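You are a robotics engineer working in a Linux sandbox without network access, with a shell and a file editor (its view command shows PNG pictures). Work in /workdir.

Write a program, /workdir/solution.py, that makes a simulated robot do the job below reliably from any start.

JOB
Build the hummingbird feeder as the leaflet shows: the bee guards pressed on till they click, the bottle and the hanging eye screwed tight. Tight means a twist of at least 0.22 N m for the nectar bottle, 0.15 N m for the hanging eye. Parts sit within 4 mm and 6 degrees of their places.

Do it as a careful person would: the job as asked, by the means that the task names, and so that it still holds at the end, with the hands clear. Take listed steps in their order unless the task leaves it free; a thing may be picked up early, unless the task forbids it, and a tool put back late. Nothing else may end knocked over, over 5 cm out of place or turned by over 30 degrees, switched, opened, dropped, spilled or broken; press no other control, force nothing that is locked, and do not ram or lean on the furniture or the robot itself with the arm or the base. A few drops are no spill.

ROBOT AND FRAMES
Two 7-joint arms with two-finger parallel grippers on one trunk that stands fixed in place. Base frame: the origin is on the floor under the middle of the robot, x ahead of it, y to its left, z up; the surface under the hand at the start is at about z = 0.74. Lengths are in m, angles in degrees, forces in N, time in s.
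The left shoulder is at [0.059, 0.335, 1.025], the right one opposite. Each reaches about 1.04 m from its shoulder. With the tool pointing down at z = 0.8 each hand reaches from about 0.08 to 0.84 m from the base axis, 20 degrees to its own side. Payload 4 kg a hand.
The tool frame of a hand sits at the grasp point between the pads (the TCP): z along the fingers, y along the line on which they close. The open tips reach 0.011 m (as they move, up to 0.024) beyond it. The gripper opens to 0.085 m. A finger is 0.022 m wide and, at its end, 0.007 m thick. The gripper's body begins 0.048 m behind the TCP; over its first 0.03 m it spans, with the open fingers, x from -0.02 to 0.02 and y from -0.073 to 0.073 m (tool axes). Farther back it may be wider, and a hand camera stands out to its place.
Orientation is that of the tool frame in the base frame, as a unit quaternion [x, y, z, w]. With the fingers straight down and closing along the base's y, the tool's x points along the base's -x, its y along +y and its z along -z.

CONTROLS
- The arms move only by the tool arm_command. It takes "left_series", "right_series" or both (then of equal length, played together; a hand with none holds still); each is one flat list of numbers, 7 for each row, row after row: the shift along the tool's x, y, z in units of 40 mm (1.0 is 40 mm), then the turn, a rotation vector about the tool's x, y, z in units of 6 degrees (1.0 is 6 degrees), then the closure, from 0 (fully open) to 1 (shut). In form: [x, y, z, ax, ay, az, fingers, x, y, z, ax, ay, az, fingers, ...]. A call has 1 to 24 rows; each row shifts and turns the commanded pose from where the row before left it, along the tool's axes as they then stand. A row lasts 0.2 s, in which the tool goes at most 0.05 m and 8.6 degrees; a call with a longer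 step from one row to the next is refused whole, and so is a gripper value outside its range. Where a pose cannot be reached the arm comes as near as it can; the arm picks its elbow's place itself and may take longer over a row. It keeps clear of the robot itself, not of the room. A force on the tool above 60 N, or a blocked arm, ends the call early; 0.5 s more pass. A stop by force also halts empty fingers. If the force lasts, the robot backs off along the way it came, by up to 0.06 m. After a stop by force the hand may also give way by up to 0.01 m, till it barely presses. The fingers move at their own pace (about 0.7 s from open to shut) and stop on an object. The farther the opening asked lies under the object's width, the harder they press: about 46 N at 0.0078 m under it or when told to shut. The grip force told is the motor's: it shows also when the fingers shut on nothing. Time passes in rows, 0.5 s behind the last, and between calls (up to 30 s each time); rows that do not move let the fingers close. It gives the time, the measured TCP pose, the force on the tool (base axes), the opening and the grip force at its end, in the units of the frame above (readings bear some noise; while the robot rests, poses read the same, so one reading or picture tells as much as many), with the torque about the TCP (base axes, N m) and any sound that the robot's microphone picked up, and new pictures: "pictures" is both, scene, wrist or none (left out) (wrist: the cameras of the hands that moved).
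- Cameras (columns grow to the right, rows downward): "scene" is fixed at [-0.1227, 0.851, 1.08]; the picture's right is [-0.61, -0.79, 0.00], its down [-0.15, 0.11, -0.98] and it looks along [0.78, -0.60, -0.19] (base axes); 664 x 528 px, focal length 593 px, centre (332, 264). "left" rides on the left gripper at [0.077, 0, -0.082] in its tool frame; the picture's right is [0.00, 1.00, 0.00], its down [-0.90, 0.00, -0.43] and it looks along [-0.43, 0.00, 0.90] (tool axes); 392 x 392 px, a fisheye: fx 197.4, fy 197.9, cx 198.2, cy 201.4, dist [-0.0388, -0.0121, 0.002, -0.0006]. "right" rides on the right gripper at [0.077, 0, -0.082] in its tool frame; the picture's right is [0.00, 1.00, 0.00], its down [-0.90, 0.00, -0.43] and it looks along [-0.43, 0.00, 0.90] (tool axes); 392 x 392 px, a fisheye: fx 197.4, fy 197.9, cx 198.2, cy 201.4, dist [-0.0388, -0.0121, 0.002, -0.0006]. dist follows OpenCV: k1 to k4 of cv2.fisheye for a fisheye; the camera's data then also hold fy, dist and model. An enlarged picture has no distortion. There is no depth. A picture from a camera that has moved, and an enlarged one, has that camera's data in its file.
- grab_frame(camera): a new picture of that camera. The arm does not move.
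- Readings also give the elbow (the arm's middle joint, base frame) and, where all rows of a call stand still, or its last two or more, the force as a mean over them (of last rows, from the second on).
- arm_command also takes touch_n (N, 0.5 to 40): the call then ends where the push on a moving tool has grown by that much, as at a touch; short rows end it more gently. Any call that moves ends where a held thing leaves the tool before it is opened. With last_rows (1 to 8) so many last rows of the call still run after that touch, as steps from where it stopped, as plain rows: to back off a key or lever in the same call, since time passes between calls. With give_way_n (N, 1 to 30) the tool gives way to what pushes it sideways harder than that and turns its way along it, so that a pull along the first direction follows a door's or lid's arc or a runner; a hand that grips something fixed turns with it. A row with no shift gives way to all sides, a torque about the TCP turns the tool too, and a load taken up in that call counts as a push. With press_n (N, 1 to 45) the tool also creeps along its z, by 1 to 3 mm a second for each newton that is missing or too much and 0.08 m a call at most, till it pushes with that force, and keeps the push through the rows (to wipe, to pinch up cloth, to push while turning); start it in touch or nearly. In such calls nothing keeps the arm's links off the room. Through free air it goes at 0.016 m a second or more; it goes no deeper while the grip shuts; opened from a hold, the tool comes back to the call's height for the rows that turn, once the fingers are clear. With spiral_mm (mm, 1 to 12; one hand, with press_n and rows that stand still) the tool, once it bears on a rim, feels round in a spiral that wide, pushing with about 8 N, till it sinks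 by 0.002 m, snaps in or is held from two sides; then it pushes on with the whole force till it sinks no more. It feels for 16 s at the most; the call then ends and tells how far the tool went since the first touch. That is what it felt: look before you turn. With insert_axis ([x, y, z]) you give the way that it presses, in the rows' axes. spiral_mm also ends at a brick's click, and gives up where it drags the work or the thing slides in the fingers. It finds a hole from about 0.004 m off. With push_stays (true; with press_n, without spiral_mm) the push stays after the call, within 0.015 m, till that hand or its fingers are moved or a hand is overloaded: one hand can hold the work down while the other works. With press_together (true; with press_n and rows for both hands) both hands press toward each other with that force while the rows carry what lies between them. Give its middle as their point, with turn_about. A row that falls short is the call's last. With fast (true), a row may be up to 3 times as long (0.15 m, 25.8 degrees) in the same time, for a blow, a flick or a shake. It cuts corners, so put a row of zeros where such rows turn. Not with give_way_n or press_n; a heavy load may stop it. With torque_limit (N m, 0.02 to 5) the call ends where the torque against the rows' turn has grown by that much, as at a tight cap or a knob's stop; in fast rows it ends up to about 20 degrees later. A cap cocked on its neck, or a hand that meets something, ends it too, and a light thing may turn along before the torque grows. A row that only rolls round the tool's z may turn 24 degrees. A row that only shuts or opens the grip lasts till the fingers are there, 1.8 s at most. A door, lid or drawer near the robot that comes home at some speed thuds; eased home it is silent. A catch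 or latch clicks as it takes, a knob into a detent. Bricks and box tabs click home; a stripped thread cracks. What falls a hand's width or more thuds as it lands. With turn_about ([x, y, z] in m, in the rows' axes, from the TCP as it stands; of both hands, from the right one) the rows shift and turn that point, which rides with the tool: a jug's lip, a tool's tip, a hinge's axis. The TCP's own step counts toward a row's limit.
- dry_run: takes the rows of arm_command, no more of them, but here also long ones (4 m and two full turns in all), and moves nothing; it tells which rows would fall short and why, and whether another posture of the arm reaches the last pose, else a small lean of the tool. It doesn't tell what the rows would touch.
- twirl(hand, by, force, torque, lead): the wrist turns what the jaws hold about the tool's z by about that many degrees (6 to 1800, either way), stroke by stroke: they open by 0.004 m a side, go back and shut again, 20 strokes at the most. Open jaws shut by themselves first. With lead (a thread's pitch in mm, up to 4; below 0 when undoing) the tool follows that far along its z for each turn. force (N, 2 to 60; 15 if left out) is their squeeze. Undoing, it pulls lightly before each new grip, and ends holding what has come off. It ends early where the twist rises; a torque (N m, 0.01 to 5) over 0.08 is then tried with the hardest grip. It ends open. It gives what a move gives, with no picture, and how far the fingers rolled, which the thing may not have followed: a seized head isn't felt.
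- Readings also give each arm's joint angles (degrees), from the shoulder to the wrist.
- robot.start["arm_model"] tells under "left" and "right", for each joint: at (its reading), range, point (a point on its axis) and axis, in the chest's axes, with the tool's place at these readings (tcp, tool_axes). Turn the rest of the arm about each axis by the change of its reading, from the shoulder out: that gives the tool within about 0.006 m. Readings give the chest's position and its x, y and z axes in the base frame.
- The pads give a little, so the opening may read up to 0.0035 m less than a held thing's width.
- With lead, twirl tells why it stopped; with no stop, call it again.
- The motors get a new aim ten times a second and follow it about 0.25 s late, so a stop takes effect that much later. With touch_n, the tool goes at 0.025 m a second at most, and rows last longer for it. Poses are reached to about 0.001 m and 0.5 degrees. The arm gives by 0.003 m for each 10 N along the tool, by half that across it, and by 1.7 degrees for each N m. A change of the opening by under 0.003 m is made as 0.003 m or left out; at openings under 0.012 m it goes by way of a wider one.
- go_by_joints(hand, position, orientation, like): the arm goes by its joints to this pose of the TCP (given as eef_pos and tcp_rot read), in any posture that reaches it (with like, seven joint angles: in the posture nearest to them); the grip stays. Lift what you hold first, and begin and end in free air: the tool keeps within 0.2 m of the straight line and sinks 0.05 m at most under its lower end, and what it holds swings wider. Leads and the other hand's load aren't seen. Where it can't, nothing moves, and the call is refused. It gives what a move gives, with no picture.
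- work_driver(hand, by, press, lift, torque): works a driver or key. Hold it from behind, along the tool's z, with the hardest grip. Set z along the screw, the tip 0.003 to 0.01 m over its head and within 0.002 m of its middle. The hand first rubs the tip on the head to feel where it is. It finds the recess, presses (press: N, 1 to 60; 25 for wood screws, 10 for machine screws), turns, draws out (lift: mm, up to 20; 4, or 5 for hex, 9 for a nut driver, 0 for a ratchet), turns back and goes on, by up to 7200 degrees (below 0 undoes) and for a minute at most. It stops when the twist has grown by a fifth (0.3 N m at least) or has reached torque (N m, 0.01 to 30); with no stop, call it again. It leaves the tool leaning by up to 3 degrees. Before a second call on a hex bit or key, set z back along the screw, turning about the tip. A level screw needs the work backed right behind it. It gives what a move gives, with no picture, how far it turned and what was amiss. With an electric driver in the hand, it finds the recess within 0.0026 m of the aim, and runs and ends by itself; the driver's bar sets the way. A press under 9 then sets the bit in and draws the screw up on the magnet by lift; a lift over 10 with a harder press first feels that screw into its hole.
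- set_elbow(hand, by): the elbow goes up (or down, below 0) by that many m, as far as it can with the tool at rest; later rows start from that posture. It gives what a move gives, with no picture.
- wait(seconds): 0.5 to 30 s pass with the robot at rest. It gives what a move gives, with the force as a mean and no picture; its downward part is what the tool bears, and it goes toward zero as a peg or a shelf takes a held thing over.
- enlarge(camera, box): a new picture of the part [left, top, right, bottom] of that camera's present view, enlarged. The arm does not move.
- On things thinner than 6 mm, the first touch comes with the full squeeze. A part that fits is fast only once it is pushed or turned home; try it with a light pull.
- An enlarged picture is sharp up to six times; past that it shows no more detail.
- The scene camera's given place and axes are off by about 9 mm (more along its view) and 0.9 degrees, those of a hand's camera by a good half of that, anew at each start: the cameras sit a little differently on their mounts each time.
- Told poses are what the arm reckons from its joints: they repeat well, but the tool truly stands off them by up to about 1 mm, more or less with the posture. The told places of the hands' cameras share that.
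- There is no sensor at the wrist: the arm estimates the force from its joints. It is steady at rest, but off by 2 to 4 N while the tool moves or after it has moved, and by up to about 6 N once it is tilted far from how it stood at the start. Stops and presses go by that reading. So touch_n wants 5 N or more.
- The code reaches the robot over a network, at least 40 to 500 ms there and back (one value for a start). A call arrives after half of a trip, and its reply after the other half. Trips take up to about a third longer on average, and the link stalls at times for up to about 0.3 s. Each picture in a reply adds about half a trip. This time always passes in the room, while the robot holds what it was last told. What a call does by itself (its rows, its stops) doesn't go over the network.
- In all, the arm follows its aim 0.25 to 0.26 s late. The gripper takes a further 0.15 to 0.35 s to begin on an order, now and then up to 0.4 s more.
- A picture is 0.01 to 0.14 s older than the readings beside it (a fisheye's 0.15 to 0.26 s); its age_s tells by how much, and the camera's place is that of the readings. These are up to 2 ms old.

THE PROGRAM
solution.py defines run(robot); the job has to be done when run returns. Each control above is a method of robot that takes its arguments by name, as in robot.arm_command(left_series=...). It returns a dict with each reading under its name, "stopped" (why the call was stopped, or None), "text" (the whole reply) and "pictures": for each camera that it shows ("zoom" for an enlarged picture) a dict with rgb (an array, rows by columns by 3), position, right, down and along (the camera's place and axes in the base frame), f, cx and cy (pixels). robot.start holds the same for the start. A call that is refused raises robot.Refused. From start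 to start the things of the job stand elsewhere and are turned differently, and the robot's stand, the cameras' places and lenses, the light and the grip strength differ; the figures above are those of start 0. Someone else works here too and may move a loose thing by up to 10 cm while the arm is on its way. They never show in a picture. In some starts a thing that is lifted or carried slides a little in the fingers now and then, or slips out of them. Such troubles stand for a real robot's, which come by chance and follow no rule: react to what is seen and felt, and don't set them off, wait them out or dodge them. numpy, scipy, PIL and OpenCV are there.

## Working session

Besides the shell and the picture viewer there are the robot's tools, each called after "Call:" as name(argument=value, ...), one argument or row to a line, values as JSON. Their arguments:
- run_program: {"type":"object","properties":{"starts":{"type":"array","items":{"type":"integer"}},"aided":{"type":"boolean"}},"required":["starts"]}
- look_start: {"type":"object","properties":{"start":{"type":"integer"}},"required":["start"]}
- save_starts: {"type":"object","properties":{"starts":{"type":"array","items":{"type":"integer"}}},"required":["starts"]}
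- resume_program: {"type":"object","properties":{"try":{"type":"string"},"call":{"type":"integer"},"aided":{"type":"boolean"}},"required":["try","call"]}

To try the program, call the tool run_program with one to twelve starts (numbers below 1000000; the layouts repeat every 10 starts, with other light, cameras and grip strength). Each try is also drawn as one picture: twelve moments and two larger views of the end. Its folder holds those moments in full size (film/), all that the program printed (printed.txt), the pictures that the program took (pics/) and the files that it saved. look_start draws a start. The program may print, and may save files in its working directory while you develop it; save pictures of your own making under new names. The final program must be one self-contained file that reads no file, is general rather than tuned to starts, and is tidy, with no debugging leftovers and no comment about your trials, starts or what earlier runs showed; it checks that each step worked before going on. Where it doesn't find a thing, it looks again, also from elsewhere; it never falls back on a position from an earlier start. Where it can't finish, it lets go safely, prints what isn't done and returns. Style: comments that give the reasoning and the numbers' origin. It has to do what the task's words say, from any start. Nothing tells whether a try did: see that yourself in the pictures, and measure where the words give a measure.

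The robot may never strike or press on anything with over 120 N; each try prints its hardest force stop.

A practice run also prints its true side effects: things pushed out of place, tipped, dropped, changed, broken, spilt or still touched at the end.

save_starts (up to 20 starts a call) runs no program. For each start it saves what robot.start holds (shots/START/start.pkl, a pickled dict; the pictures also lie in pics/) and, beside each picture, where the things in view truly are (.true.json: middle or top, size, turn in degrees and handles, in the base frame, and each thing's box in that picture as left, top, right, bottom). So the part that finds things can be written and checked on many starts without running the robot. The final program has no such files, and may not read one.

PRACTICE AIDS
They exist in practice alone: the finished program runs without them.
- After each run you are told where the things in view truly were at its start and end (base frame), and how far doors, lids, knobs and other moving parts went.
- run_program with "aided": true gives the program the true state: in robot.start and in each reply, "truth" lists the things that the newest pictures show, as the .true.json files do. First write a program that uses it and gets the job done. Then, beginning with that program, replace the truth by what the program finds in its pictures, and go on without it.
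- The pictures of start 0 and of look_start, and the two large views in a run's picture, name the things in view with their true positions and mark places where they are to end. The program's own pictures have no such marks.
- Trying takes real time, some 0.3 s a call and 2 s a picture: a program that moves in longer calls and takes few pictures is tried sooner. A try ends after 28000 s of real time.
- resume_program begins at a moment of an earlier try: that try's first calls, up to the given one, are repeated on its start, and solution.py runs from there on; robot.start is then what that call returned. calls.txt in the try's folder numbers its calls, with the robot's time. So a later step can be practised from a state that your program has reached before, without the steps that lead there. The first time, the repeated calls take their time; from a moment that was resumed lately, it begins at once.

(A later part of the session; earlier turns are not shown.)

```bash
cd /workdir; sed -n 1,400p src/7_job*
```

```text
# ---------------------------------------------------------------- handling

class Hands:
    """Finding, taking and putting down. The left hand mounts; the right one fetches from afar and holds."""
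    # Four enlargements that together cover the table in front of a hand, in fisheye pixels.
    TILES = [(79, 116, 208, 253), (93, 43, 207, 134), (188, 116, 318, 253), (190, 43, 304, 134)]

    def __init__(self, robot):
        self.link, self.room = Link(robot), Room()
        self.left, self.right = Arm(self.link, 'left'), Arm(self.link, 'right')
        self.plan = Planner(self.room, self.left, self.right)
        self.mishap = None   # the place where a step last went wrong

    @property
    def base(self):
        return self.room.one(BASE_KIND)

    def go(self, arm, end):
        if arm.goal.near(end, 0.015, 12):
            if not arm.goal.near(end, 0.0025, 2):
                arm.glide(end)
            return
        step = 0.016 if arm.carries(BOTTLE_KIND) else 0.048   # flung, it would roll off the table
        way = self.plan.route(arm, end)
        if arm.reaches(way):
            arm.glide(*way, step=step)
            if arm.load or abs(arm.roll_over) < 95:
                return
        self.unwind(arm)
        way = self.plan.route(arm, end)
        if not arm.reaches(way):
            raise Trouble(f'the {arm.name} hand finds no way')
        arm.glide(*way, step=step)

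    def unwind(self, arm):
        """Stops high over the table and gets the elbow up and the wrist to mid-range, which opens most ways."""
        hub = Pose(np.array([0.58, 0.33 * arm.side, 1.08]), aim(0, 25))
        ways = [self.plan.route(arm, end) for end in (hub, Pose(hub.p, arm.goal.R))]
        ways += [[arm.goal + UP * rise] for rise in (0.3, 0.2, 0.12)]
        way = next(filter(arm.reaches, ways), None)
        if way is None:
            raise Trouble(f'the {arm.name} arm is stuck')
        arm.glide(*way)
        arm.jump(hub)

    def park(self, arm):
        rest = Pose(np.array([0.4, 0.56 * arm.side, 1.0]), aim(20 * arm.side))
        if not arm.goal.near(rest, 0.03, 12):
            self.go(arm, rest)

    def travel(self, arm, end):
        """Goes there once the other hand, unless it holds something, is out of the way."""
        other = self.right if arm is self.left else self.left
        if other.grasp is None:
            self.park(other)
        self.go(arm, end)

    def scan(self, arm):
        return [arm.picture(box) for box in self.TILES] + [arm.picture()]

    def take_in(self, views):
        for view in views:
            self.room.chart(view)
        for view in sorted(views, key=lambda view: view.lens is not None):   # the sharp ones first
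            self.room.notice(view)

    def survey(self):
        """Maps the table and corrects the places of both hand cameras."""
        self.room.forget()
        self.left.jump(lookout(0.5, 0.42))
        self.right.jump(lookout(0.5, -0.2))
        views = {}
        for arm in (self.left, self.right):
            arm.gains = arm.gains * arm.picture().balance()
            views[arm] = self.scan(arm)
        self.take_in(views[self.left] + views[self.right])
        self.calibrate(self.right)
        self.travel(self.left, lookout(0.5, 0.14))
        views[self.left] += self.scan(self.left)
        self.take_in(views[self.left][-5:])
        self.calibrate(self.left)
        self.room.forget()
        for arm, seen in views.items():
            for view in seen:
                view.mount(arm.mount)
        self.take_in(views[self.left] + views[self.right])
        self.find(BASE_KIND)
        self.base.seat = Pose(np.zeros(3))

    def calibrate(self, arm):
        """Sees one flat part from near and far and from opposite sides; only the true mount makes them agree."""
        marks = [part for part in self.room.loose(FLOWER_KIND) + self.room.loose(GASKET_KIND) if part.pose.lean < 20]
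        marks.sort(key=lambda part: abs(apart(part.middle, arm.shoulder) - 0.5) + 0.08 * (part.kind is GASKET_KIND))
        for mark in marks:
            shape, heading = mark.kind.shape, arm.heading(mark.middle)
            poses = [self.plan.raised(arm, arm.viewpoint(mark.middle + aside * level(heading), heading + side, 0, far))
                     for side, far, aside in ((-90, 0.27, 0.05), (-90, 0.15, 0), (90, 0.15, 0), (90, 0.27, -0.07))]
            if arm.strain(*poses) == np.inf:
                continue
            views = [arm.look(mark.middle, 0.06)]
            for pose in poses:
                self.go(arm, pose)
                views.append(arm.look(mark.middle, 0.04))
            # An error along the camera's axis makes the mark look higher or lower than it is.
            turns, spread = range(0, 72, 12) if shape.period else (0,), [0.02, 0.02, 0.015, 0, 0, 15]
            fits = [fit(view, shape, mark.pose, 0.022, turns, spread) for view in views]
            fits, mount = [found for found in fits if found.support > 0.45], arm.mount
            if len(fits) < 4:
                self.room.notice(arm.picture())
                continue
            # The views have to agree on which petal is which, so all take their turn from the clearest one.
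            clearest = max(fits, key=lambda found: found.support).pose
            fits = [fit(found.edges.view, shape, Pose(found.pose.p, clearest.R), 0.003, spread=spread) for found in fits]
            fits = [found for found in fits if found.edges]
            pose = Pose(clearest.p * FLAT + UP * mark.floor, clearest.R)
            for _ in range(3):
                mount, pose, miss = calibrate([found.edges for found in fits], pose, mount)
                fits = [fit(found.edges.view, shape, pose, 0.003) for found in fits]
                fits = [found for found in fits if found.support > 0.4]
                if len(fits) < 4:
                    break
            if len(fits) >= 4 and miss < 1.5:
                arm.mount = mount
                return
        raise Trouble(f'the {arm.name} camera could not be checked')

    def find(self, kind):
        """The loose parts of that kind. If none is known, both hands look over the table from ever new places."""
        for x, y in product((0.52, 0.63), (0.14, 0.45, -0.15, -0.4)):
            if self.room.loose(kind):
                break
            arm = self.left if y > 0 else self.right
            self.travel(arm, lookout(x, y + 0.08 * self.plan.whim()))
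            self.take_in(self.scan(arm))
        parts = self.room.loose(kind)
        if not parts:
            raise Trouble(f'no {kind.name} is to be seen')
        return [part for part in parts if part.floor > TABLE + 0.005] or parts   # first what lies on the feeder

    def overlook(self, point, doubtful=()):
        """Looks at that place and round it from higher up, and gives the arm that did.

        The doubtful parts are known afterwards only if they have been seen anew.
        """
        arm = self.left if apart(point, self.left.shoulder) < apart(point, self.right.shoulder) + 0.2 else self.right
        self.travel(arm, self.plan.vantage(arm, point, 0.3))
        arm.grip(arm.FULL_OPENING)   # they hide the least so
        if apart(point, self.base.pose.p) < 0.2:
            self.track(arm)
        self.room.parts = self.room.others(*doubtful)
        self.room.notice(arm.look(point, 0.14))
        self.room.notice(arm.picture())
        return arm

    def review(self):
        """Looks at all loose parts afresh, as some may have been pushed away unseen and others be listed twice."""
        left = self.room.loose()
        while left:
            point = left[0].middle
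            near = left[:1] + [part for part in left[1:] if np.linalg.norm(part.points - point, axis=1).max() < 0.11]
            left = [part for part in left if part not in near]
            with suppress(*FAILURES):
                self.overlook(point, near)
        if self.room.misses(BOTTLE_KIND):   # standing, it is in the way of the hands
            self.find(BOTTLE_KIND)

    def stray(self, kind, place):
        """Where a part of that kind lies near that place in a way that no fit explains. Two views tell how high."""
        arm = self.overlook(place)
        far = arm.look(place, 0.14)
        first = self.room.stray(far, kind)
        if first is None or not self.room.misses(kind):
            return None
        point = far.meet(first, TABLE + 0.025)
        self.go(arm, self.plan.vantage(arm, point, 0.18))
        near = arm.look(point, kind.shape.radius + 0.025)
        second = self.room.stray(near, kind)
        if second is None:
            return None
        floor = TABLE + DECK * (apart(point, self.base.pose.p) < DECK_RADIUS - 0.005)
        height = min(floor + np.arange(4, 40) * MM,
                     key=lambda z: np.hypot(apart(far.meet(first, z), near.meet(second, z)), 0.1 * (z - floor - 0.012)))
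        return near.meet(second, height)

    def look_past(self, arm, part, margin):
        """A view of the base or its ring, without what the hand's load and the tall parts cover."""
        view = arm.look(part.middle, part.kind.shape.radius + margin)
        if arm.load:
            view.hide(arm.load.kind.shape, arm.pose @ arm.hold)
        for tall in self.room.mounted(BOTTLE_KIND, MOAT_KIND):
            view.hidden |= view.paint(tall.kind.shape.pieces, tall.pose, 2)
        return view

    def locate(self, arm, reach=0.012):
        """Finds the feeder in a new picture, by its ring once that is on, and tells whether it did."""
        guide = (self.room.mounted(RING_KIND) or [self.base])[0]
        view = self.look_past(arm, guide, reach)
        found = fit(view, self.room.marks(BASE) if guide is self.base else RING, guide.pose, reach, range(-36, 36, 6))
        askew = guide is not self.base and hanging(view, guide.middle, found)
        if askew:
            guide.pose, guide.seat, guide.done = askew.pose, None, False
            raise Trouble('the perch ring has come out of its seat')
        if found.support < 0.45 or found.seen < 40:
            return False
        self.room.move_base(found.pose @ guide.seat.inverse())
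        return True

    def track(self, arm):
        """Finds the feeder from where the hand is, or else from higher up and as far off as it may have been moved."""
        if not self.locate(arm):
            self.go(arm, self.plan.vantage(arm, self.base.middle, 0.3))
            self.locate(arm, 0.11)
            if not self.locate(arm, 0.02):
                raise Trouble('the feeder is not where it was')

    def confirm(self, arm, part):
        """Measures the part from close by, and notes whatever else has changed round it."""
        kind = part.kind
        if part.floor > TABLE + 0.005:
            self.track(arm)
        self.room.notice(arm.picture())
        if part in self.room.parts:
            view = arm.look(part.middle, kind.shape.radius + 0.015)
            if part.seat is not None:
                found = fit(view, kind.face(part.pose), part.pose, 0.004, range(-90, 90, 15))
            else:
                # A long part that lies half under the hand could be taken the wrong way round afresh.
                known = fit(view, kind.shape, part.pose, 0.01) if kind.leans[0] and part.pose.lean > 20 else Fit(None)
                found = identify(view, kind, view.project(part.middle), part.floor, 0.012, known)
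            if found.support > 0.3:
                part.pose, part.sharpness = found.pose, view.scale(part.middle)
                return
            if part.seat is None:
                self.room.parts.remove(part)
                pixel = self.room.stray(view, kind)
                if pixel is not None and self.plan.doubt:   # it is there, but leans on something
                    self.pluck(Part(kind, Pose(view.meet(pixel, TABLE + 0.01) - kind.shape.middle)))
        raise Trouble(f'the {kind.name} is not where it was seen')

    def take(self, parts, decide):
        """Takes one of the parts as decide() plans it, before and after a close look. Gives the grasp, or None."""
        grasp = decide(parts)
        for look in range(4):
            if grasp is None:
                return None
            self.plan.detour = 0.4 * 3 ** look   # so that it does not waver between two grasps that are about as good
            arm, part, planned = grasp.arm, grasp.part, grasp.tool
            arm.asked = grasp.grip.wide * MM
            self.travel(arm, planned + UP * HOVER)
            self.confirm(arm, part)
            grasp = decide([part])
            if grasp and grasp.arm is arm and grasp.tool.near(planned, 0.012, 12):
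                self.pick_up(grasp)
                return grasp
        raise Trouble(f'the {part.kind.name} looks different each time')

    def pick_up(self, grasp):
        arm = grasp.arm
        self.close(grasp, grasp.tool + UP * HOVER)
        arm.load, arm.hold = grasp.part, arm.pose.inverse() @ grasp.part.pose
        arm.hold.p[1] = grasp.hold.p[1]   # the fingers centre it

    def close(self, grasp, start):
        """Feels its way from the start to the grasp and shuts the fingers."""
        arm, name = grasp.arm, grasp.part.kind.name
        arm.asked = grasp.grip.wide * MM
        self.travel(arm, start)
        if abs(arm.opening - arm.asked) > 0.004:
            arm.grip(arm.asked)
        arm.grasp = grasp
        if not arm.feel(grasp.tool, 0.003):
            raise Trouble(f'the fingers met something on their way to the {name}')
        if grasp.grip.gauged:
            self.gauge(grasp)
        if grasp.grip.tight is None:
            arm.pinch()
        else:
            arm.grip(grasp.grip.tight * MM)
        if not arm.holds(grasp.grip):
            raise Trouble(f'the fingers missed the {name}')

    def gauge(self, grasp):
        """Sets the fingertips' height from a touch of the table, as told poses are off by up to 1 mm."""
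        arm, tool = grasp.arm, grasp.tool
        gap = tool.p[2] - fingertip(arm.opening) - grasp.part.floor
        arm.push(-UP * (gap + 0.004))
        tool += UP * (arm.pose.p[2] + gap - self.plan.whim() * MM - tool.p[2])
        for above in (0.004, 0.0015, 0):   # the last steps go one way, as a joint that reverses sticks
            arm.glide(tool + UP * above)

    def let_go(self, arm):
        """Opens the fingers and draws them back."""
        grip, part = arm.grasp.grip, arm.grasp.part
        on_feeder = part.seat is not None and grip is part.kind.upright
        arm.relax()
        arm.load = None
        arm.grip((part.kind.fitting.release if on_feeder else grip.wide) * MM)
        arm.grasp = None
        arm.glide(withdrawn(arm.goal, part.kind))

    def set_down(self, grasp):
        arm, part = grasp.arm, grasp.part
        tool = grasp.goal @ arm.hold.inverse()
        self.travel(arm, tool + UP * (0.03 if grasp.grip.tight is None else 0.015))   # it may hang any way down
        arm.feel(tool + -UP * 0.004, 0.007, 0.004)
        lean = min(part.kind.leans, key=lambda lean: abs(lean - grasp.goal.lean))
        yaw = azimuth(grasp.goal.axis) if lean else grasp.goal.yaw
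        part.pose, part.sharpness = part.kind.shape.resting(grasp.goal(part.kind.shape.middle), TABLE, lean, yaw), 0
        self.let_go(arm)

    def pluck(self, part):
        """Moves the part to a free place without regard to how it lies, and tells whether there was a way to."""
        grasp = self.plan.pluck(part)
        if grasp:
            self.pick_up(grasp)
            self.set_down(grasp)
            self.overlook(grasp.goal.p, [part])
        return grasp is not None

    def free(self, arm, here):
        """Gets the hand empty and clear. A loose part goes to a free place on the table, or else down right here."""
        part = arm.load
        if part and part.seat is None:
            if not arm.holds(arm.grasp.grip):
                self.room.parts = self.room.others(part)   # it fell, and has to be found anew
                arm.load = None
            else:
                part.pose = arm.pose @ arm.hold
                grasp = Grasp(arm, part, arm.grasp.grip, arm.pose, 0)
                if not here and self.plan.onto_table(grasp, self.plan.crowding(part)) < np.inf:
                    return self.set_down(grasp)
                arm.feel(arm.goal + -UP * (part.floor - TABLE + 0.005), np.inf)
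                part.pose = arm.pose @ arm.hold
        if arm.grasp:
            self.let_go(arm)

    def recover(self):
        """Frees both hands and looks at the place where the step went wrong."""
        busy = min((self.left, self.right), key=lambda arm: (arm.grasp is None, arm.pose.p[2]))
        self.mishap = busy.pose.p * FLAT + UP * TABLE
        for arm in (self.right, self.left):
            for attempt in range(6):
                with suppress(*FAILURES):
                    self.free(arm, attempt > 2)
                    break
        if self.left.grasp is None and self.right.grasp is None and self.room.mounted(BASE_KIND):
            with suppress(*FAILURES):
                self.overlook(self.mishap)
            with suppress(*FAILURES):
                if self.plan.doubt % 4 == 2:
                    self.review()


def lookout(x, y):
    return Pose(np.array([x, y, 1.04]), aim(0, 25))


# --------------------------------------------------------------------- job

@dataclass(frozen=True)
class Thread:
    pitch: float
    angle: float     # from the first touch to the seat
    steps: tuple     # degrees between two torque readings, while it is far from tight and when it is nearly so
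    anchor: Kind     # the part by which the other hand holds the feeder


# Held by a guard the feeder gives some 70 degrees for each N m; held by the bottle it is far stiffer.
THREADS = {BOTTLE_KIND: Thread(0.003, 720, (5, 2), GUARD_KIND), EYE_KIND: Thread(0.001, 1440, (1.5, 0.5), BOTTLE_KIND)}
# 0.22 and 0.15 N m are asked. Friction in the joints puts an arm's reading off by up to 0.2 N m.
TWIST = 0.42


class Job(Hands):
    PATIENCE = 16   # failures in a row before it gives up
    # For a part that stands on the rim, in mm; the narrowest holes take their post from 0.7 mm off.
    NUDGES = [(0, 0), (-1, 0), (1, 0), (0, 1), (0, -1), (0, 0)]

    def build(self):
        """Works through the leaflet, and gives the kinds of part that are not done."""
        steps = {BASE_KIND: self.begin, RING_KIND: self.fit_ring, GASKET_KIND: self.fit_gasket,
                 FLOWER_KIND: self.fit_flower, GUARD_KIND: self.fit_guard, BOTTLE_KIND: self.fit_bottle,
                 MOAT_KIND: self.fit_moat, EYE_KIND: self.fit_eye}
        most = 0
        while True:
            undone = [kind for kind in steps if self.room.wants(kind)]
            if not undone or self.plan.doubt >= self.PATIENCE or self.left.grasp or self.right.grasp:
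                return undone
            try:
                if self.plan.doubt % 4 and self.room.mounted(BASE_KIND):   # not always, as it may chase a shadow
                    self.rescue()
                steps[undone[0]]()
            except FAILURES as trouble:
                print(f'{undone[0].name}: {trouble}')
                self.plan.doubt += 1
                self.recover()
            # Once all parts of a kind are on, any other of that kind was a mistaken sighting.
            self.room.parts = [part for part in self.room.parts if part.seat is not None or self.room.wants(part.kind)]
            done = sum(part.done for part in self.room.parts)
            if done > most:
```

```bash
cd /workdir; sed -n 401,810p src/7_job*
```

```text
                most, self.plan.doubt = done, 0

    def begin(self):
        self.survey()
        self.base.done = True

    def relocate(self, parts, decide):
        """Moves one of these parts to a free place on the table, and tells whether there was a way to."""
        grasp = self.take(parts, decide)
        if grasp:
            self.set_down(grasp)
        return grasp is not None

    def fetch(self, kind):
        """Gets a part of that kind into the left hand, upright and fit for a seat, and gives the grasp."""
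        checked = False
        for _ in range(8):
            parts = self.find(kind)
            grasp = self.take(parts, self.plan.next_move)
            if grasp is None and not checked:   # they may lie otherwise than it seemed from afar
                checked = True
                for part in parts:
                    self.confirm(self.overlook(part.middle), part)
            elif grasp is None:
                self.dislodge(parts)
            elif grasp.seat is None:
                self.set_down(grasp)
            else:
                return grasp
        raise Trouble('it cannot be brought to the feeder')

    def dislodge(self, parts):
        """Gets one of the parts, none of which can be taken the proper way, to lie differently or more freely."""
        if any(self.pluck(part) for part in parts):
            return
        for part in parts:
            if self.room.off_feeder(part.points) < 0.03:
                self.set_aside(part.middle)
                raise Trouble('the feeder was in the way')
        if not self.relocate(self.plan.blockers(parts), self.plan.clearance):
            raise Trouble('a part that is in the way cannot be moved')

    def rescue(self):
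        """Gets missing parts that have fallen on the feeder, into its ring or on other parts back on the bare table."""
        for kind, place in product(KINDS, (self.base.middle, self.mishap)):
            point = self.stray(kind, place) if kind is not RING_KIND and self.room.misses(kind) else None
            if point is None:
                continue
            # Moving the feeder helps where its rim is in the way. Every third time, the fingers are not tried first.
            at_rim = apart(point, self.base.pose.p) > DECK_RADIUS - 0.005 and self.room.off_feeder(point) < 0.08
            plucked = (self.plan.doubt % 3 or not at_rim) and self.pluck(Part(kind, Pose(point - kind.shape.middle)))
            if at_rim and not plucked:
                self.set_aside(point)
            if (at_rim or plucked) and self.room.misses(kind):
                raise Trouble(f'the {kind.name} that fell is still missing')

    def set_aside(self, point):
        """Lifts the feeder off what lies at that point, in its ring or against it."""
        arm = self.left
        self.hold_feeder(arm, BOTTLE_KIND if self.room.mounted(BOTTLE_KIND) else BASE_KIND)
        shift = self.plan.refuge(arm.goal, point)
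        if self.plan.home is None:
            self.plan.home = self.base.pose.p
        arm.glide(arm.goal + UP * LIFT, arm.goal + UP * LIFT + shift, step=0.008)
        self.room.move_base(self.base.pose + shift)
        arm.feel(arm.goal + -UP * (LIFT + 0.004), 0.007, 0.003)
        self.let_go(arm)
        self.overlook(point)

    def make_room(self):
        """Clears the table where the feeder stands and where it is to stand, as far out as its ring."""
        for _ in range(8):
            parts = self.plan.intruders()
            if not parts:
                return
            if not self.relocate(parts, self.plan.relocation):
                self.dislodge(parts)

    def draw_near(self, limit):
        """Slides the feeder to within that distance of the left shoulder, where the upright hand reaches over it."""
        arm = self.left
        if apart(self.base.pose.p, arm.shoulder) < limit and self.plan.home is None:
            return
        self.make_room()
        self.travel(arm, self.plan.vantage(arm, self.base.middle, 0.22))
        self.track(arm)
        self.hold_feeder(arm, BOTTLE_KIND if self.room.mounted(BOTTLE_KIND) else BASE_KIND)
        shift = self.plan.berth(limit - 0.008) - self.base.pose.p
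        arm.glide(arm.goal + shift, step=0.008)
        self.room.move_base(self.base.pose + shift)
        self.plan.home = None
        self.let_go(arm)
        self.track(arm)

    def hold_feeder(self, arm, kind):
        grasp = self.plan.anchor(arm, kind)
        if grasp is None:
            raise Trouble(f'the {arm.name} hand cannot get hold of the feeder')
        self.close(grasp, withdrawn(grasp.tool, kind))

    def line_up(self, grasp):
        """Holds the part just short of its seat, measures both from that one place and gives the seat's pose."""
        arm, kind = grasp.arm, grasp.part.kind
        fitting = kind.fitting
        for _ in range(3):
            goal = self.base.pose @ grasp.seat
            tool = goal @ arm.hold.inverse() + UP * (fitting.clear - fitting.seat) * MM
            start = tool + -level(tool.yaw) * fitting.short * MM
            self.travel(arm, start)
            self.track(arm)
            if (self.base.pose @ grasp.seat).near(goal, 0.008, 8):
                break
            if kind is RING_KIND and self.plan.intruders():
                raise Trouble('the feeder has been moved up to other parts')
            self.plan.onto_feeder(grasp, self.plan.crowding(grasp.part))
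        else:
            raise Trouble('the feeder does not stay in its place')
        if not arm.goal.near(start, 0.01, 10):
            self.go(arm, start)
        held, guess = arm.pose @ arm.hold, Pose(self.base.pose(grasp.seat.p * FLAT), self.base.pose.R)
        shape = kind.face(held)
        view = arm.look(held(shape.middle), shape.radius + 0.008)
        # The wide ring may droop in the fingers; the other parts keep the height and lean at which they were taken.
        spread = [0.005, 0.005, 0.003, 3, 3, 3] if kind is RING_KIND else None
        found = fit(view, shape, held, 0.003 if kind is EYE_KIND else 0.006, spread=spread)
        if found.support < 0.35 or not arm.holds(grasp.grip):
            raise Trouble('it has slid in the fingers')
        arm.hold = arm.pose.inverse() @ found.pose
        view = arm.look(guess(fitting.spigot.middle), 0.06 if kind is RING_KIND else 0.025)
        view.hide(kind.shape, found.pose)
        spigot = fit(view, fitting.spigot, guess, 0.005 if fitting.spigot in (NECK, STUD) else 0.0035)
        pose = spigot.pose if spigot.support > 0.35 else guess
        if fitting.spigot is NECK:
            self.room.shift_in_ring(pose)
        return pose @ Pose(grasp.seat.p * UP, grasp.seat.R)

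    def insert(self, arm, goal, fitting):
        """Lowers the part onto that seat, and tells whether it went on."""
        def at(height):
            return goal.p * FLAT + UP * (TABLE + height * MM)

        arm.glide(*(Pose(at(height), goal.R) @ arm.hold.inverse() for height in (fitting.clear, fitting.top + 5)),
                  step=0.02)
        # A joint that reverses sticks for a moment and throws the hand off by up to 1 mm, so it is set right on the way.
        for height in (fitting.top + 3, fitting.top + 1.5):
            arm.glide(arm.goal + (at(height) - arm.pose(arm.hold.p)))
        end = arm.goal + -UP * (arm.pose(arm.hold.p) - at(fitting.entered - 10))[2]
        return arm.feel(end, 0.01, fitting.pace * MM)

    def put_on(self, kind):
        """Fetches a part and sets it on its seat. The left hand still holds it."""
        grasp = self.fetch(kind)
        arm, part = grasp.arm, grasp.part
        for nudge in self.NUDGES:
            goal = self.line_up(grasp) + aim(arm.goal.yaw) @ [*nudge, 0] * MM
            self.link.sounds = ''
            if self.insert(arm, goal, kind.fitting):
                part.seat, part.pose = grasp.seat, self.base.pose @ grasp.seat
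                return part
            arm.glide(arm.goal + UP * 0.01)
        raise Trouble('it does not go on')

    def check(self, part, final=True):
        """Looks whether the part sits in its place. If it finally does not, it is loose again, unless screwed on."""
        arm, shape = self.left, part.kind.face(part.pose)
        self.track(arm)
        view = arm.look(part.pose(shape.middle), shape.radius + 0.012)
        found = fit(view, shape, part.pose, 0.005, shape.turns)
        seen = found.support > 0.3
        part.done = seen and found.pose.near(part.pose, 0.004, 180 if part.wound else 4)
        if final and not part.done:
            if not part.wound:
                part.pose, part.seat, part.sharpness = found.pose if seen else part.pose, None, 0
            raise Trouble('it does not sit right')

    def press(self, arm, limit):
        """Pushes down, giving way sideways, until something clicks or the push reaches the limit in N."""
        for depth in [0.01] + [0.004] * 12:
            force = arm.read('wrist_force')
            if 'snap' in self.link.sounds or force[2] > limit:
                break
            arm.push(force * FLAT * 0.3 * MM * (force[2] > 10) - UP * depth)
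        arm.relax()
        return 'snap' in self.link.sounds

    def touch_down(self, point, opening, turn=0):
        """Brings the left fingertips, that far apart, down on what lies at the point; tells the height they stop at."""
        arm, side = self.left, self.left.heading(point) + turn
        tools = [pads_at(point + UP * 0.003, side, tilt, 0.003, opening) for tilt in (0, 10, 20, 30)]
        tool = next((tool for tool in tools if arm.strain(tool, tool + UP * 0.04) < 0.8), tools[-1])
        arm.asked = opening
        self.travel(arm, tool + UP * 0.025)
        arm.grip(opening)
        arm.glide(tool + UP * 0.021)
        arm.feel(tool + -UP * 0.004, 0.007)
        return arm.pose.p[2] - tool.p[2]

    def fit_ring(self):
        ring = self.room.one(RING_KIND)
        if ring is None or ring.seat is None:
            self.make_room()
            ring = self.put_on(RING_KIND)
            self.let_go(self.left)
        # From now on the ring shows where the feeder is, so its place on the base is measured with care.
        self.travel(self.left, self.plan.vantage(self.left, self.base.middle, 0.22))
        self.track(self.left)
        view = self.look_past(self.left, ring, 0.008)
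        rim = fit(view, RING, ring.pose, 0.004)
        posts = fit(view, self.room.marks(POSTS), self.base.pose, 0.004, range(-36, 36, 3))
        if min(rim.support, posts.support) < 0.35:
            raise Trouble('the ring and the posts are not seen clearly')
        ring.pose = rim.pose
        self.room.shift_in_ring(posts.pose)
        if abs(nearest(ring.seat.yaw, 0, 72)) > 3.5:
            ring.seat = None
            raise Trouble('its spokes are not in line with the posts')
        ring.done = True

    def fit_gasket(self):
        if not self.room.mounted(GASKET_KIND):
            self.draw_near(0.65)
            self.put_on(GASKET_KIND)
            self.let_go(self.left)
        # It was let go at the top of the neck and may have jammed there. Fingers astride the 26 mm neck push it home.
        arm, gasket = self.left, self.room.one(GASKET_KIND)
        self.track(arm)
        for turn in (0, 60, -60):
            neck = fit(arm.look(self.base.pose(NECK.middle), 0.025), NECK, self.base.pose, 0.005)
            if neck.support > 0.35:
                self.room.shift_in_ring(neck.pose)
            if self.touch_down(gasket.pose(UP * 0.006), 0.0305, turn) > 0.003:
                self.press(arm, 12)
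            arm.grip(0.044)   # or they might pull it up again
            arm.glide(arm.goal + UP * 0.05)
            self.check(gasket, turn < 0)
            if gasket.done:
                return

    def fit_flower(self):
        flower = next((part for part in self.room.mounted(FLOWER_KIND) if not part.done), None)
        if flower is None:
            flower = self.put_on(FLOWER_KIND)
            self.let_go(self.left)
        self.check(flower)

    def fit_guard(self):
        arm = self.left
        guard = next((part for part in self.room.mounted(GUARD_KIND) if not part.done), None)
        if guard is None:
            guard = self.put_on(GUARD_KIND)
            guard.done = self.press(arm, 44)   # more would slide it through the fingers
            self.let_go(arm)
        if not guard.done:
            self.travel(arm, self.plan.vantage(arm, guard.middle, 0.18))
            self.check(guard)
            guard.done, self.link.sounds = False, ''
            self.touch_down(guard.pose(UP * 0.016), 0)
            guard.done = self.press(arm, 50)   # the arm stops itself at 60 N
            arm.glide(arm.goal + UP * 0.03)
        if not guard.done:
            raise Trouble('it does not click')

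    def fit_bottle(self):
        self.screw_on(BOTTLE_KIND)

    def fit_moat(self):
        if self.room.mounted(EYE_KIND):
            return self.centre_moat()
        if not self.room.mounted(MOAT_KIND):
            self.put_on(MOAT_KIND)
            self.let_go(self.left)
        self.check(self.room.one(MOAT_KIND))

    def fit_eye(self):
        eye = self.screw_on(EYE_KIND)
        # 4 mm are allowed, and the measure is good to about 1 mm.
        if apart(*self.axes()) > min(3 + 0.3 * self.plan.doubt, 4) * MM:
            self.room.one(MOAT_KIND).done = eye.done = False
            self.retake(eye)
            self.hold_feeder(self.right, BOTTLE_KIND)
            self.wind(eye, -min(120, self.left.wrist + 160), 6)
            raise Trouble('the moat has wandered off its axis')

    def axes(self):
        """Where the axes of the eye and of the moat under it are, measured in one picture."""
        arm, eye, moat = self.left, self.room.one(EYE_KIND), self.room.one(MOAT_KIND)
        view = arm.look(moat.pose(UP * 0.02), 0.045)
        pose = fit(view, CROWN, eye.pose, 0.005, CROWN.turns).pose
        view.hide(EYE, pose)
        found = fit(view, MOAT, Pose(pose.p * FLAT + moat.pose.p * UP), 0.007)
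        if found.support < 0.3:
            raise Trouble('the moat is not seen clearly')
        return pose.p, found.pose.p

    def centre_moat(self):
        """Pushes the moat back under the slackened eye, by shutting the fingers round it on the eye's axis."""
        arm, moat, grip = self.left, self.room.one(MOAT_KIND), MOAT_KIND.upright
        self.travel(arm, self.plan.vantage(arm, moat.middle, 0.16))
        self.track(arm)
        axis, middle = self.axes()
        side = nearest(azimuth(middle - axis) + 90, arm.heading(axis), 180)
        tool = pads_at(axis * FLAT + moat.pose(UP * grip.at * MM) * UP, side, 0, grip.depth * MM, grip.width * MM)
        self.close(Grasp(arm, moat, grip, tool, 0), tool + UP * HOVER)
        self.let_go(arm)
        arm.glide(tool + UP * HOVER)   # past the top of the eye
        moat.done = True   # it is measured again once the eye is tight

    def screw_on(self, kind):
        """Screws a part on and makes it tight."""
        if self.room.mounted(kind):
            self.retake(self.room.one(kind))
        else:
            self.draw_near(0.666)
            self.reckon(self.put_on(kind), 0)
        part = self.left.load
        self.run_down(part)
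        self.hold_feeder(self.right, THREADS[kind].anchor)
        self.tighten(part)
        self.let_go(self.left)
        self.let_go(self.right)
        self.check(part)
        return part

    def retake(self, part):
        self.draw_near(0.645)   # the hand has to get higher over it than when it brought it
        if not self.take([part], self.plan.in_place):
            raise Trouble('it cannot be taken hold of again')

    def reckon(self, part, by):
        """Notes that the part has been turned on by that angle, and how high it now stands."""
        thread = THREADS[part.kind]
        part.wound += by
        part.seat = Pose(UP * (part.kind.fitting.seat * MM + thread.pitch * max(0, thread.angle - part.wound) / 360),
                         part.seat.R)

    def wind(self, part, by, rate=23):
        """Turns the part on by that angle, following its thread."""
        self.left.roll(by, THREADS[part.kind].pitch * by / 360, rate)
        self.reckon(part, by)

    def regrip(self, part):
        """Takes a new hold half a turn back, as high as the part now stands, and bears on it with a few N."""
        arm, foot = self.left, TABLE + part.seat.p[2]
        held = arm.pose @ arm.hold
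        arm.grip(part.kind.fitting.release * MM)
        arm.roll(-180, arm.goal(arm.grasp.hold.p)[2] - foot)
        arm.grip(0)
        if not arm.holds(arm.grasp.grip):
            raise Trouble('the fingers missed it')
        arm.hold = arm.pose.inverse() @ Pose(held.p * FLAT + UP * foot, held.R)
        arm.push(-UP * 0.003)

    def run_down(self, part):
        """Screws the part on with one hand until it seats, which shows by the light feeder turning along."""
        arm, thread = self.left, THREADS[part.kind]
        arm.push(-UP * 0.003)
        while part.wound < thread.angle - 61:
            if arm.wrist > 70:
                self.regrip(part)
            self.wind(part, min(thread.angle - 60 - part.wound, 100 - arm.wrist))
        # The rest goes slowly: a jerk would turn the loose ring and flowers on the base.
        self.locate(arm)
        for _ in range(18):
            if arm.wrist > 80:
                self.regrip(part)
            before = self.base.pose.yaw
            self.wind(part, 30, 6)
            if self.locate(arm) and nearest(self.base.pose.yaw - before, 0, 72) < -8:
                if arm.wrist > 50:
                    self.regrip(part)
                    self.locate(arm)
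                return
        raise Trouble('its thread does not take')

    def tighten(self, part):
        """Turns on in small steps, against the right hand, until both arms feel the twist."""
        arm, holder, (coarse, fine) = self.left, self.right, THREADS[part.kind].steps
        lever = apart(holder.grasp.part.pose.p, self.base.pose.p)

        def borne():
            return -holder.read('torque')[2] - np.cross(holder.pose.p - arm.pose.p, holder.read('wrist_force'))[2]

        zero, rest, limit = borne(), arm.read('wrist_force'), part.wound + 150
        turning, holding = [0] * 4, [0] * 4   # single readings scatter by 0.1 N m, so four are averaged
        while np.mean(turning[-4:]) < TWIST * (1 if np.mean(holding[-4:]) > 0.7 * TWIST else 1.5):
            if part.wound > limit:
                raise Trouble('it does not get tight')
            if arm.wrist > 140:
                self.regrip(part)
            self.wind(part, fine if np.mean(turning[-2:]) > 0.6 * TWIST else coarse)
            turning.append(arm.read('torque')[2])
            # Held by one guard, the feeder also pushes the turning hand aside, with the twist over that lever.
            holding.append(max(borne() - zero, lever * apart(arm.read('wrist_force'), rest)))
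        # The arms are wound up like springs, and would throw the feeder about if they let go now.
        for _ in range(4):
            self.wind(part, -coarse)
            if arm.read('torque')[2] < 0.15:
                break


def run(robot):
    job = Job(robot)
    undone = job.build()
    for arm in (job.right, job.left):
        with suppress(*FAILURES):
            job.park(arm)
    print('Not done: ' + ', '.join(kind.name for kind in undone) if undone else 'The feeder is built.')
```

```bash
cd /workdir; cat dev/suffix.py | head -150; grep -h "MOUNT" runs/02[58]_start*/log.txt | head -60
```

```text
# ======================= development logging (not part of the final program)
import sys as _sys, pickle as _pickle, traceback as _tb, time as _time
_LOG = open('log.txt', 'w')
_REC = open('fits.pkl', 'wb')
_S = dict(n=0, truth=[], clock=0, cpu=_time.process_time())
def _say(*a): print(*a, file=_LOG, flush=True)
def _chain(skip=2):
    names = [f.name for f in _tb.extract_stack()[:-skip]]
    names = names[names.index('build') + 1:] if 'build' in names else names[-3:]
    return '>'.join(n for n in names if n not in ('play', 'call', '_call', '<listcomp>', '_fit', 'picture', '_wrapped'))
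def _f(x, k=1, d=1): return ','.join(f'{v * k:.{d}f}' for v in np.ravel(x))
_ocall = Link.call
def _call(self, control, **a):
    cpu = _time.process_time() - _S['cpu']
    try:
        r = _ocall(self, control, **a)
    except Trouble as e:
        _say('REFUSED', _chain(), e); raise
    _S['n'] += 1
    if r.get('truth'): _S['truth'] = r['truth']
    slow = f' cpu={cpu:.1f}' if cpu > 1 else ''
    if 'clock' in r:
        h = a.get('hand') or ('left' if 'left_series' in a else 'right'); o = 'left' if h == 'right' else 'right'
        _S['clock'] = r['clock']
        extra = [l[:110] for l in r['text'].split('\n') if not l.startswith(('clock', 'left_', 'right_', 'chest')) and 'joints allow' not in l and 'stops so far' not in l and 'as much as was asked' not in l]
        R = Rotation.from_quat(r[h + '_tcp_rot']).as_matrix()
        other = f" | oF={_f(r[o + '_wrist_force'])} oT={_f(r[o + '_torque'], 1, 2)} ow={r[o + '_opening'] * 1e3:.1f}" if r[o + '_finger_force'] > 4 else ''
        _say(f"#{_S['n']} [{r['clock']:.0f}] {_chain()} {h[0]} n={len(a.get(h + '_series', [])) // 7} p={_f(r[h + '_eef_pos'], 1e3)} yaw={azimuth(R[:, 0]):.0f} tilt={np.degrees(np.arctan2(R[2, 0], -R[2, 2])):.1f} F={_f(r[h + '_wrist_force'])} T={_f(r[h + '_torque'], 1, 2)} w={r[h + '_opening'] * 1e3:.1f} gf={r[h + '_finger_force']:.0f} q={_f(r[h + '_joint angles'], 1, 0)}{other}{slow}",
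             'TOUCH' if r['stopped'] and 'as much as' in r['stopped'] else '', extra or '')
    elif control == 'dry_run':
        if 'fall short' in r['text']: _say(f"#{_S['n']} {_chain()} DRY {r['text'][:260]!r}")
    elif slow: _say(f"#{_S['n']} {_chain()} {control}{slow}")
    for p in r.get('pictures', {}).values():
        p['n'] = _S['n']; p['truth'] = r.get('truth')
    _S['cpu'] = _time.process_time()
    return r
Link.call = _call
_NAMES = {id(v): k for k, v in list(globals().items()) if isinstance(v, Shape)}
_TRUE = {'BASE': 'feeder base', 'POSTS': 'feeder base', 'GUARDS': 'feeder base', 'NECK': 'feeder base', 'STUD': 'nectar bottle', 'RING': 'perch ring', 'GASKET': 'gasket', 'FLOWER': 'feeder flower', 'GUARD': 'bee guard', 'CAP': 'nectar bottle', 'BOTTLE': 'nectar bottle', 'MOAT': 'ant moat', 'EYE': 'hanging eye', 'CROWN': 'hanging eye'}
def _near(name, point, truth):
    T = [t for t in truth or [] if t['name'] == name]
    return min(T, key=lambda t: apart(t['centre'], point)) if T else None
_oview = View.__init__
def _vinit(self, picture, tool, opening, mount, gains=1):
    _oview(self, picture, tool, opening, mount, gains); self.gains_ = gains
View.__init__ = _vinit
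_ofit = fit
def _fit(view, shape, guess, reach, *a, **k):
    f = _ofit(view, shape, guess, reach, *a, **k)
    ch = _chain()
    name = _NAMES.get(id(shape), '?')
    _pickle.dump(dict(n=view.picture.get('n'), chain=ch, shape=name, guess=(guess.p, guess.R), pose=(f.pose.p, f.pose.R), reach=reach, args=a, kw=k, support=f.support, seen=f.seen,
                      tool=(view.tool.p, view.tool.R), opening=view.opening, eye=view.eye, axes=view.axes, gains=view.gains_, hidden=np.packbits(view.hidden > 0) if 'recognise' not in ch else None, truth=view.picture.get('truth') if 'recognise' not in ch else None), _REC)
    if 'recognise' not in ch:
        _REC.flush()
        c = f.pose(shape.middle); t = _near(_TRUE.get(name), c, view.picture.get('truth'))
        tr = f" TRUE d={_f(c - t['centre'], 1e3)} z={t['centre'][2]} tilt={t['tilt']} dyaw={nearest(f.pose.yaw - t['yaw'] + 18, 0, 72):.0f}" if t else ''
        _say(f"   fit@{view.picture.get('n')} {ch.split('>')[-1]} {name} s={f.support:.2f} n={f.seen} c={_f(c, 1e3)} lean={f.pose.lean:.0f} yaw={f.pose.yaw:.1f} moved={_f(f.pose.p - guess.p, 1e3)}{' fish' if view.lens is not None else ''}{tr}")
    return f
fit = _fit
def _wrap(cls, name, after):
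    old = getattr(cls, name)
    def _wrapped(self, *a, **k):
        r = old(self, *a, **k); after(self, r, *a); return r
    setattr(cls, name, _wrapped)
def _parts(room): return ' '.join(f"{p.kind.name.split()[-1][:3]}({_f(p.middle[:2], 1e3, 0)}{'' if p.pose.lean < 20 else '/%.0f' % p.pose.lean}{'' if p.floor < TABLE + 0.005 else '^'})" for p in room.loose())
_wrap(Hands, 'calibrate', lambda s, r, arm: _say('   MOUNT', arm.name, _f(arm.mount * [1e3, 1e3, 1e3, 1, 1, 1], 1, 2), 'gains', _f(arm.gains, 1, 2)))
_wrap(Hands, 'survey', lambda s, r: _say('   PARTS', len(s.room.parts), _parts(s.room)))
_wrap(Hands, 'recover', lambda s, r: _say('   PARTS', len(s.room.parts), _parts(s.room)))
_wrap(Planner, 'choose', lambda s, g, *a: g and _say(f"   plan {g.arm.name[0]} {g.part.kind.name} at {_f(g.part.middle, 1e3, 0)} style={g.style[:3]} side={g.tool.yaw:.0f} cost={g.cost:.2f} -> {'seat' if g.seat else 'table'} {_f(g.goal.p, 1e3, 0) if g.goal else ''}"))
_wrap(Hands, 'stray', lambda s, r, kind, place: _say('   STRAY', kind.name, None if r is None else _f(r, 1e3), 'TRUE', r is not None and (lambda t: t and (t['centre'], t['tilt']))(min([t for t in _S['truth'] if t['name'].endswith(kind.name)] or [None], key=lambda t: t and np.linalg.norm(t['centre'] - r)))))
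_wrap(Planner, 'pluck', lambda s, g, part: _say('   PLUCK', g and f'{g.arm.name} side={g.tool.yaw:.0f} tilt={g.tilt} z={g.tool.p[2]:.3f} cost={g.cost:.2f} -> {_f(g.goal.p, 1e3, 0)}'))
_oprint = print
def print(*a, **k):
    _oprint(*a, **k)
    if 'file' not in k: _oprint(f"!!! [{_S['clock']:.0f}]", *a, file=_LOG, flush=True)
    if 'file' not in k and _sys.exc_info()[0] not in (None, Trouble) and issubclass(_sys.exc_info()[0], Exception): _oprint('!!! BUG', _tb.format_exc(), file=_LOG, flush=True)
class suppress(suppress):
    def __exit__(self, kind, value, tb):
        if kind is not None: _oprint('!!! suppressed' if kind is Trouble else '!!! BUG ' + ''.join(_tb.format_exception(kind, value, tb)), value, file=_LOG, flush=True)
        return super().__exit__(kind, value, tb)
def _state(job):
    P = lambda x: None if x is None else (x.p, x.R)
    return dict(doubt=job.plan.doubt, home=job.plan.home, parts=[(p.kind.name, P(p.pose), p.sharpness, P(p.seat), p.wound, p.done) for p in job.room.parts], wood=np.packbits(job.room.wood), paper=np.packbits(job.room.paper),
                arms={a.name: (a.mount, a.asked, P(a.goal), a.gains) for a in (job.left, job.right)})
def _step(name):
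    old = getattr(Job, name)
    def step(self):
        _say(f"=== {name} after call {_S['n']} at {_S['clock']:.0f} s")
        _pickle.dump(_state(self), open(f"state_{_S['n']:04d}_{name}.pkl", 'wb'))
        return old(self)
    step.__name__ = name
    setattr(Job, name, step)
for _n in ('fit_ring', 'fit_gasket', 'fit_flower', 'fit_guard', 'fit_bottle', 'fit_moat', 'fit_eye'): _step(_n)
_orun = run
def run(robot):
    try:
        _orun(robot)
    except Exception:
        _say(_tb.format_exc()); raise
    finally:
        _REC.flush()
   MOUNT right 0.79,4.59,-6.09,0.47,0.13,-0.12 gains 0.88,0.85,0.81
   MOUNT left -7.53,-0.31,12.45,0.00,-0.22,-0.13 gains 0.71,0.73,0.73
   MOUNT right -4.52,3.25,3.13,-0.08,-0.01,0.51 gains 0.80,0.79,0.77
   MOUNT left -3.25,4.28,-0.78,0.24,0.26,0.48 gains 0.95,0.97,0.97
   MOUNT right -1.36,-0.15,-1.87,-0.32,-0.20,-0.41 gains 0.84,0.82,0.81
   MOUNT left -0.55,-4.51,0.17,0.17,-0.36,-0.10 gains 0.94,0.95,0.93
   MOUNT right 3.62,-2.95,-3.20,-0.05,0.14,1.27 gains 0.85,0.83,0.83
   MOUNT left -5.60,1.47,10.44,-0.32,0.05,-0.44 gains 0.88,0.87,0.88
   MOUNT right -1.38,-1.87,9.10,-0.41,0.14,0.01 gains 0.90,0.82,0.71
   MOUNT left -0.82,-1.24,-1.12,0.49,-0.28,0.00 gains 0.84,0.76,0.67
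   MOUNT right -2.99,2.80,5.93,0.69,-0.08,0.23 gains 0.94,0.85,0.78
   MOUNT left 1.29,4.40,-4.52,0.22,-0.31,-0.00 gains 1.01,1.05,1.05
   MOUNT right 8.93,0.02,-13.40,-0.17,0.29,0.59 gains 0.89,0.89,0.86
   MOUNT right 9.51,0.17,-13.07,0.04,0.10,0.32 gains 0.87,0.88,0.84
   MOUNT left -1.58,7.09,-2.71,-0.38,0.08,-0.21 gains 1.04,1.06,1.03
   MOUNT right 0.04,-3.86,-6.74,-0.09,-0.03,0.22 gains 0.84,0.81,0.75
   MOUNT left 1.40,9.46,-5.85,0.38,0.09,-0.26 gains 0.74,0.73,0.69
   MOUNT right -4.68,-2.65,7.37,0.16,-0.18,-0.16 gains 0.71,0.67,0.61
   MOUNT left 12.00,0.39,-3.14,0.02,-0.29,-0.37 gains 0.99,0.91,0.84
   MOUNT right 1.36,5.95,-6.46,0.41,-0.44,-0.47 gains 0.92,0.94,0.90
   MOUNT left 0.65,0.84,2.20,-0.13,0.62,-0.82 gains 0.97,1.03,1.00
   MOUNT right -1.27,4.92,1.66,0.61,-0.12,0.71 gains 0.75,0.71,0.68
   MOUNT left -4.93,0.72,6.05,-0.14,0.36,0.41 gains 0.86,0.86,0.86
   MOUNT right -0.11,-1.40,3.88,0.33,-0.08,0.32 gains 0.83,0.79,0.74
   MOUNT left 4.04,-5.47,-3.03,-0.04,-0.30,-0.60 gains 0.94,0.92,0.89
   MOUNT right 0.10,2.70,5.51,-0.31,-0.39,-0.26 gains 0.91,0.92,0.97
   MOUNT left -5.22,-0.52,8.27,0.15,0.02,-0.05 gains 0.97,1.05,1.10
   MOUNT right -4.00,3.77,6.62,-0.72,0.34,1.04 gains 0.88,0.86,0.82
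   MOUNT left -3.35,1.76,-0.67,-0.24,-0.03,-0.55 gains 0.85,0.84,0.80
   MOUNT right -0.14,-1.21,2.97,-0.27,-0.02,-0.31 gains 0.85,0.86,0.82
   MOUNT left 5.00,6.48,3.84,-0.49,0.04,-0.23 gains 0.97,1.04,1.07
   MOUNT right 0.11,-0.21,-3.99,-0.09,-0.03,-0.03 gains 0.93,0.91,0.85
   MOUNT left -4.74,-3.24,3.93,-0.57,0.46,0.29 gains 0.99,1.03,1.01
   MOUNT right 6.27,-7.83,1.63,0.33,-0.94,-0.91 gains 0.74,0.71,0.64
   MOUNT left -3.23,-1.99,0.23,-0.05,-0.27,-0.29 gains 0.69,0.63,0.54
   MOUNT right -2.64,-0.85,4.42,0.04,-0.58,-0.65 gains 0.86,0.82,0.76
   MOUNT left 9.67,-0.06,-4.87,-0.18,-0.06,-0.65 gains 0.84,0.81,0.77
   MOUNT right 1.21,4.93,-5.82,-0.47,-0.54,-0.04 gains 0.94,0.90,0.85
   MOUNT left -1.46,2.09,2.12,-0.05,0.28,-0.14 gains 0.81,0.81,0.79
   MOUNT right 0.34,-2.91,4.59,0.41,0.23,0.14 gains 1.07,1.02,0.97
   MOUNT left -5.22,-6.38,5.93,0.55,0.32,-0.39 gains 1.06,0.97,0.90
   MOUNT right 2.36,5.42,-5.50,0.53,-0.43,-0.00 gains 0.62,0.57,0.52
   MOUNT left -3.46,-3.32,7.32,0.13,-0.73,0.47 gains 0.89,0.88,0.84
   MOUNT right -0.62,-0.48,1.88,0.71,0.30,0.01 gains 0.82,0.77,0.71
   MOUNT left 5.56,-1.48,-3.07,-0.68,0.27,0.17 gains 0.84,0.86,0.85
```

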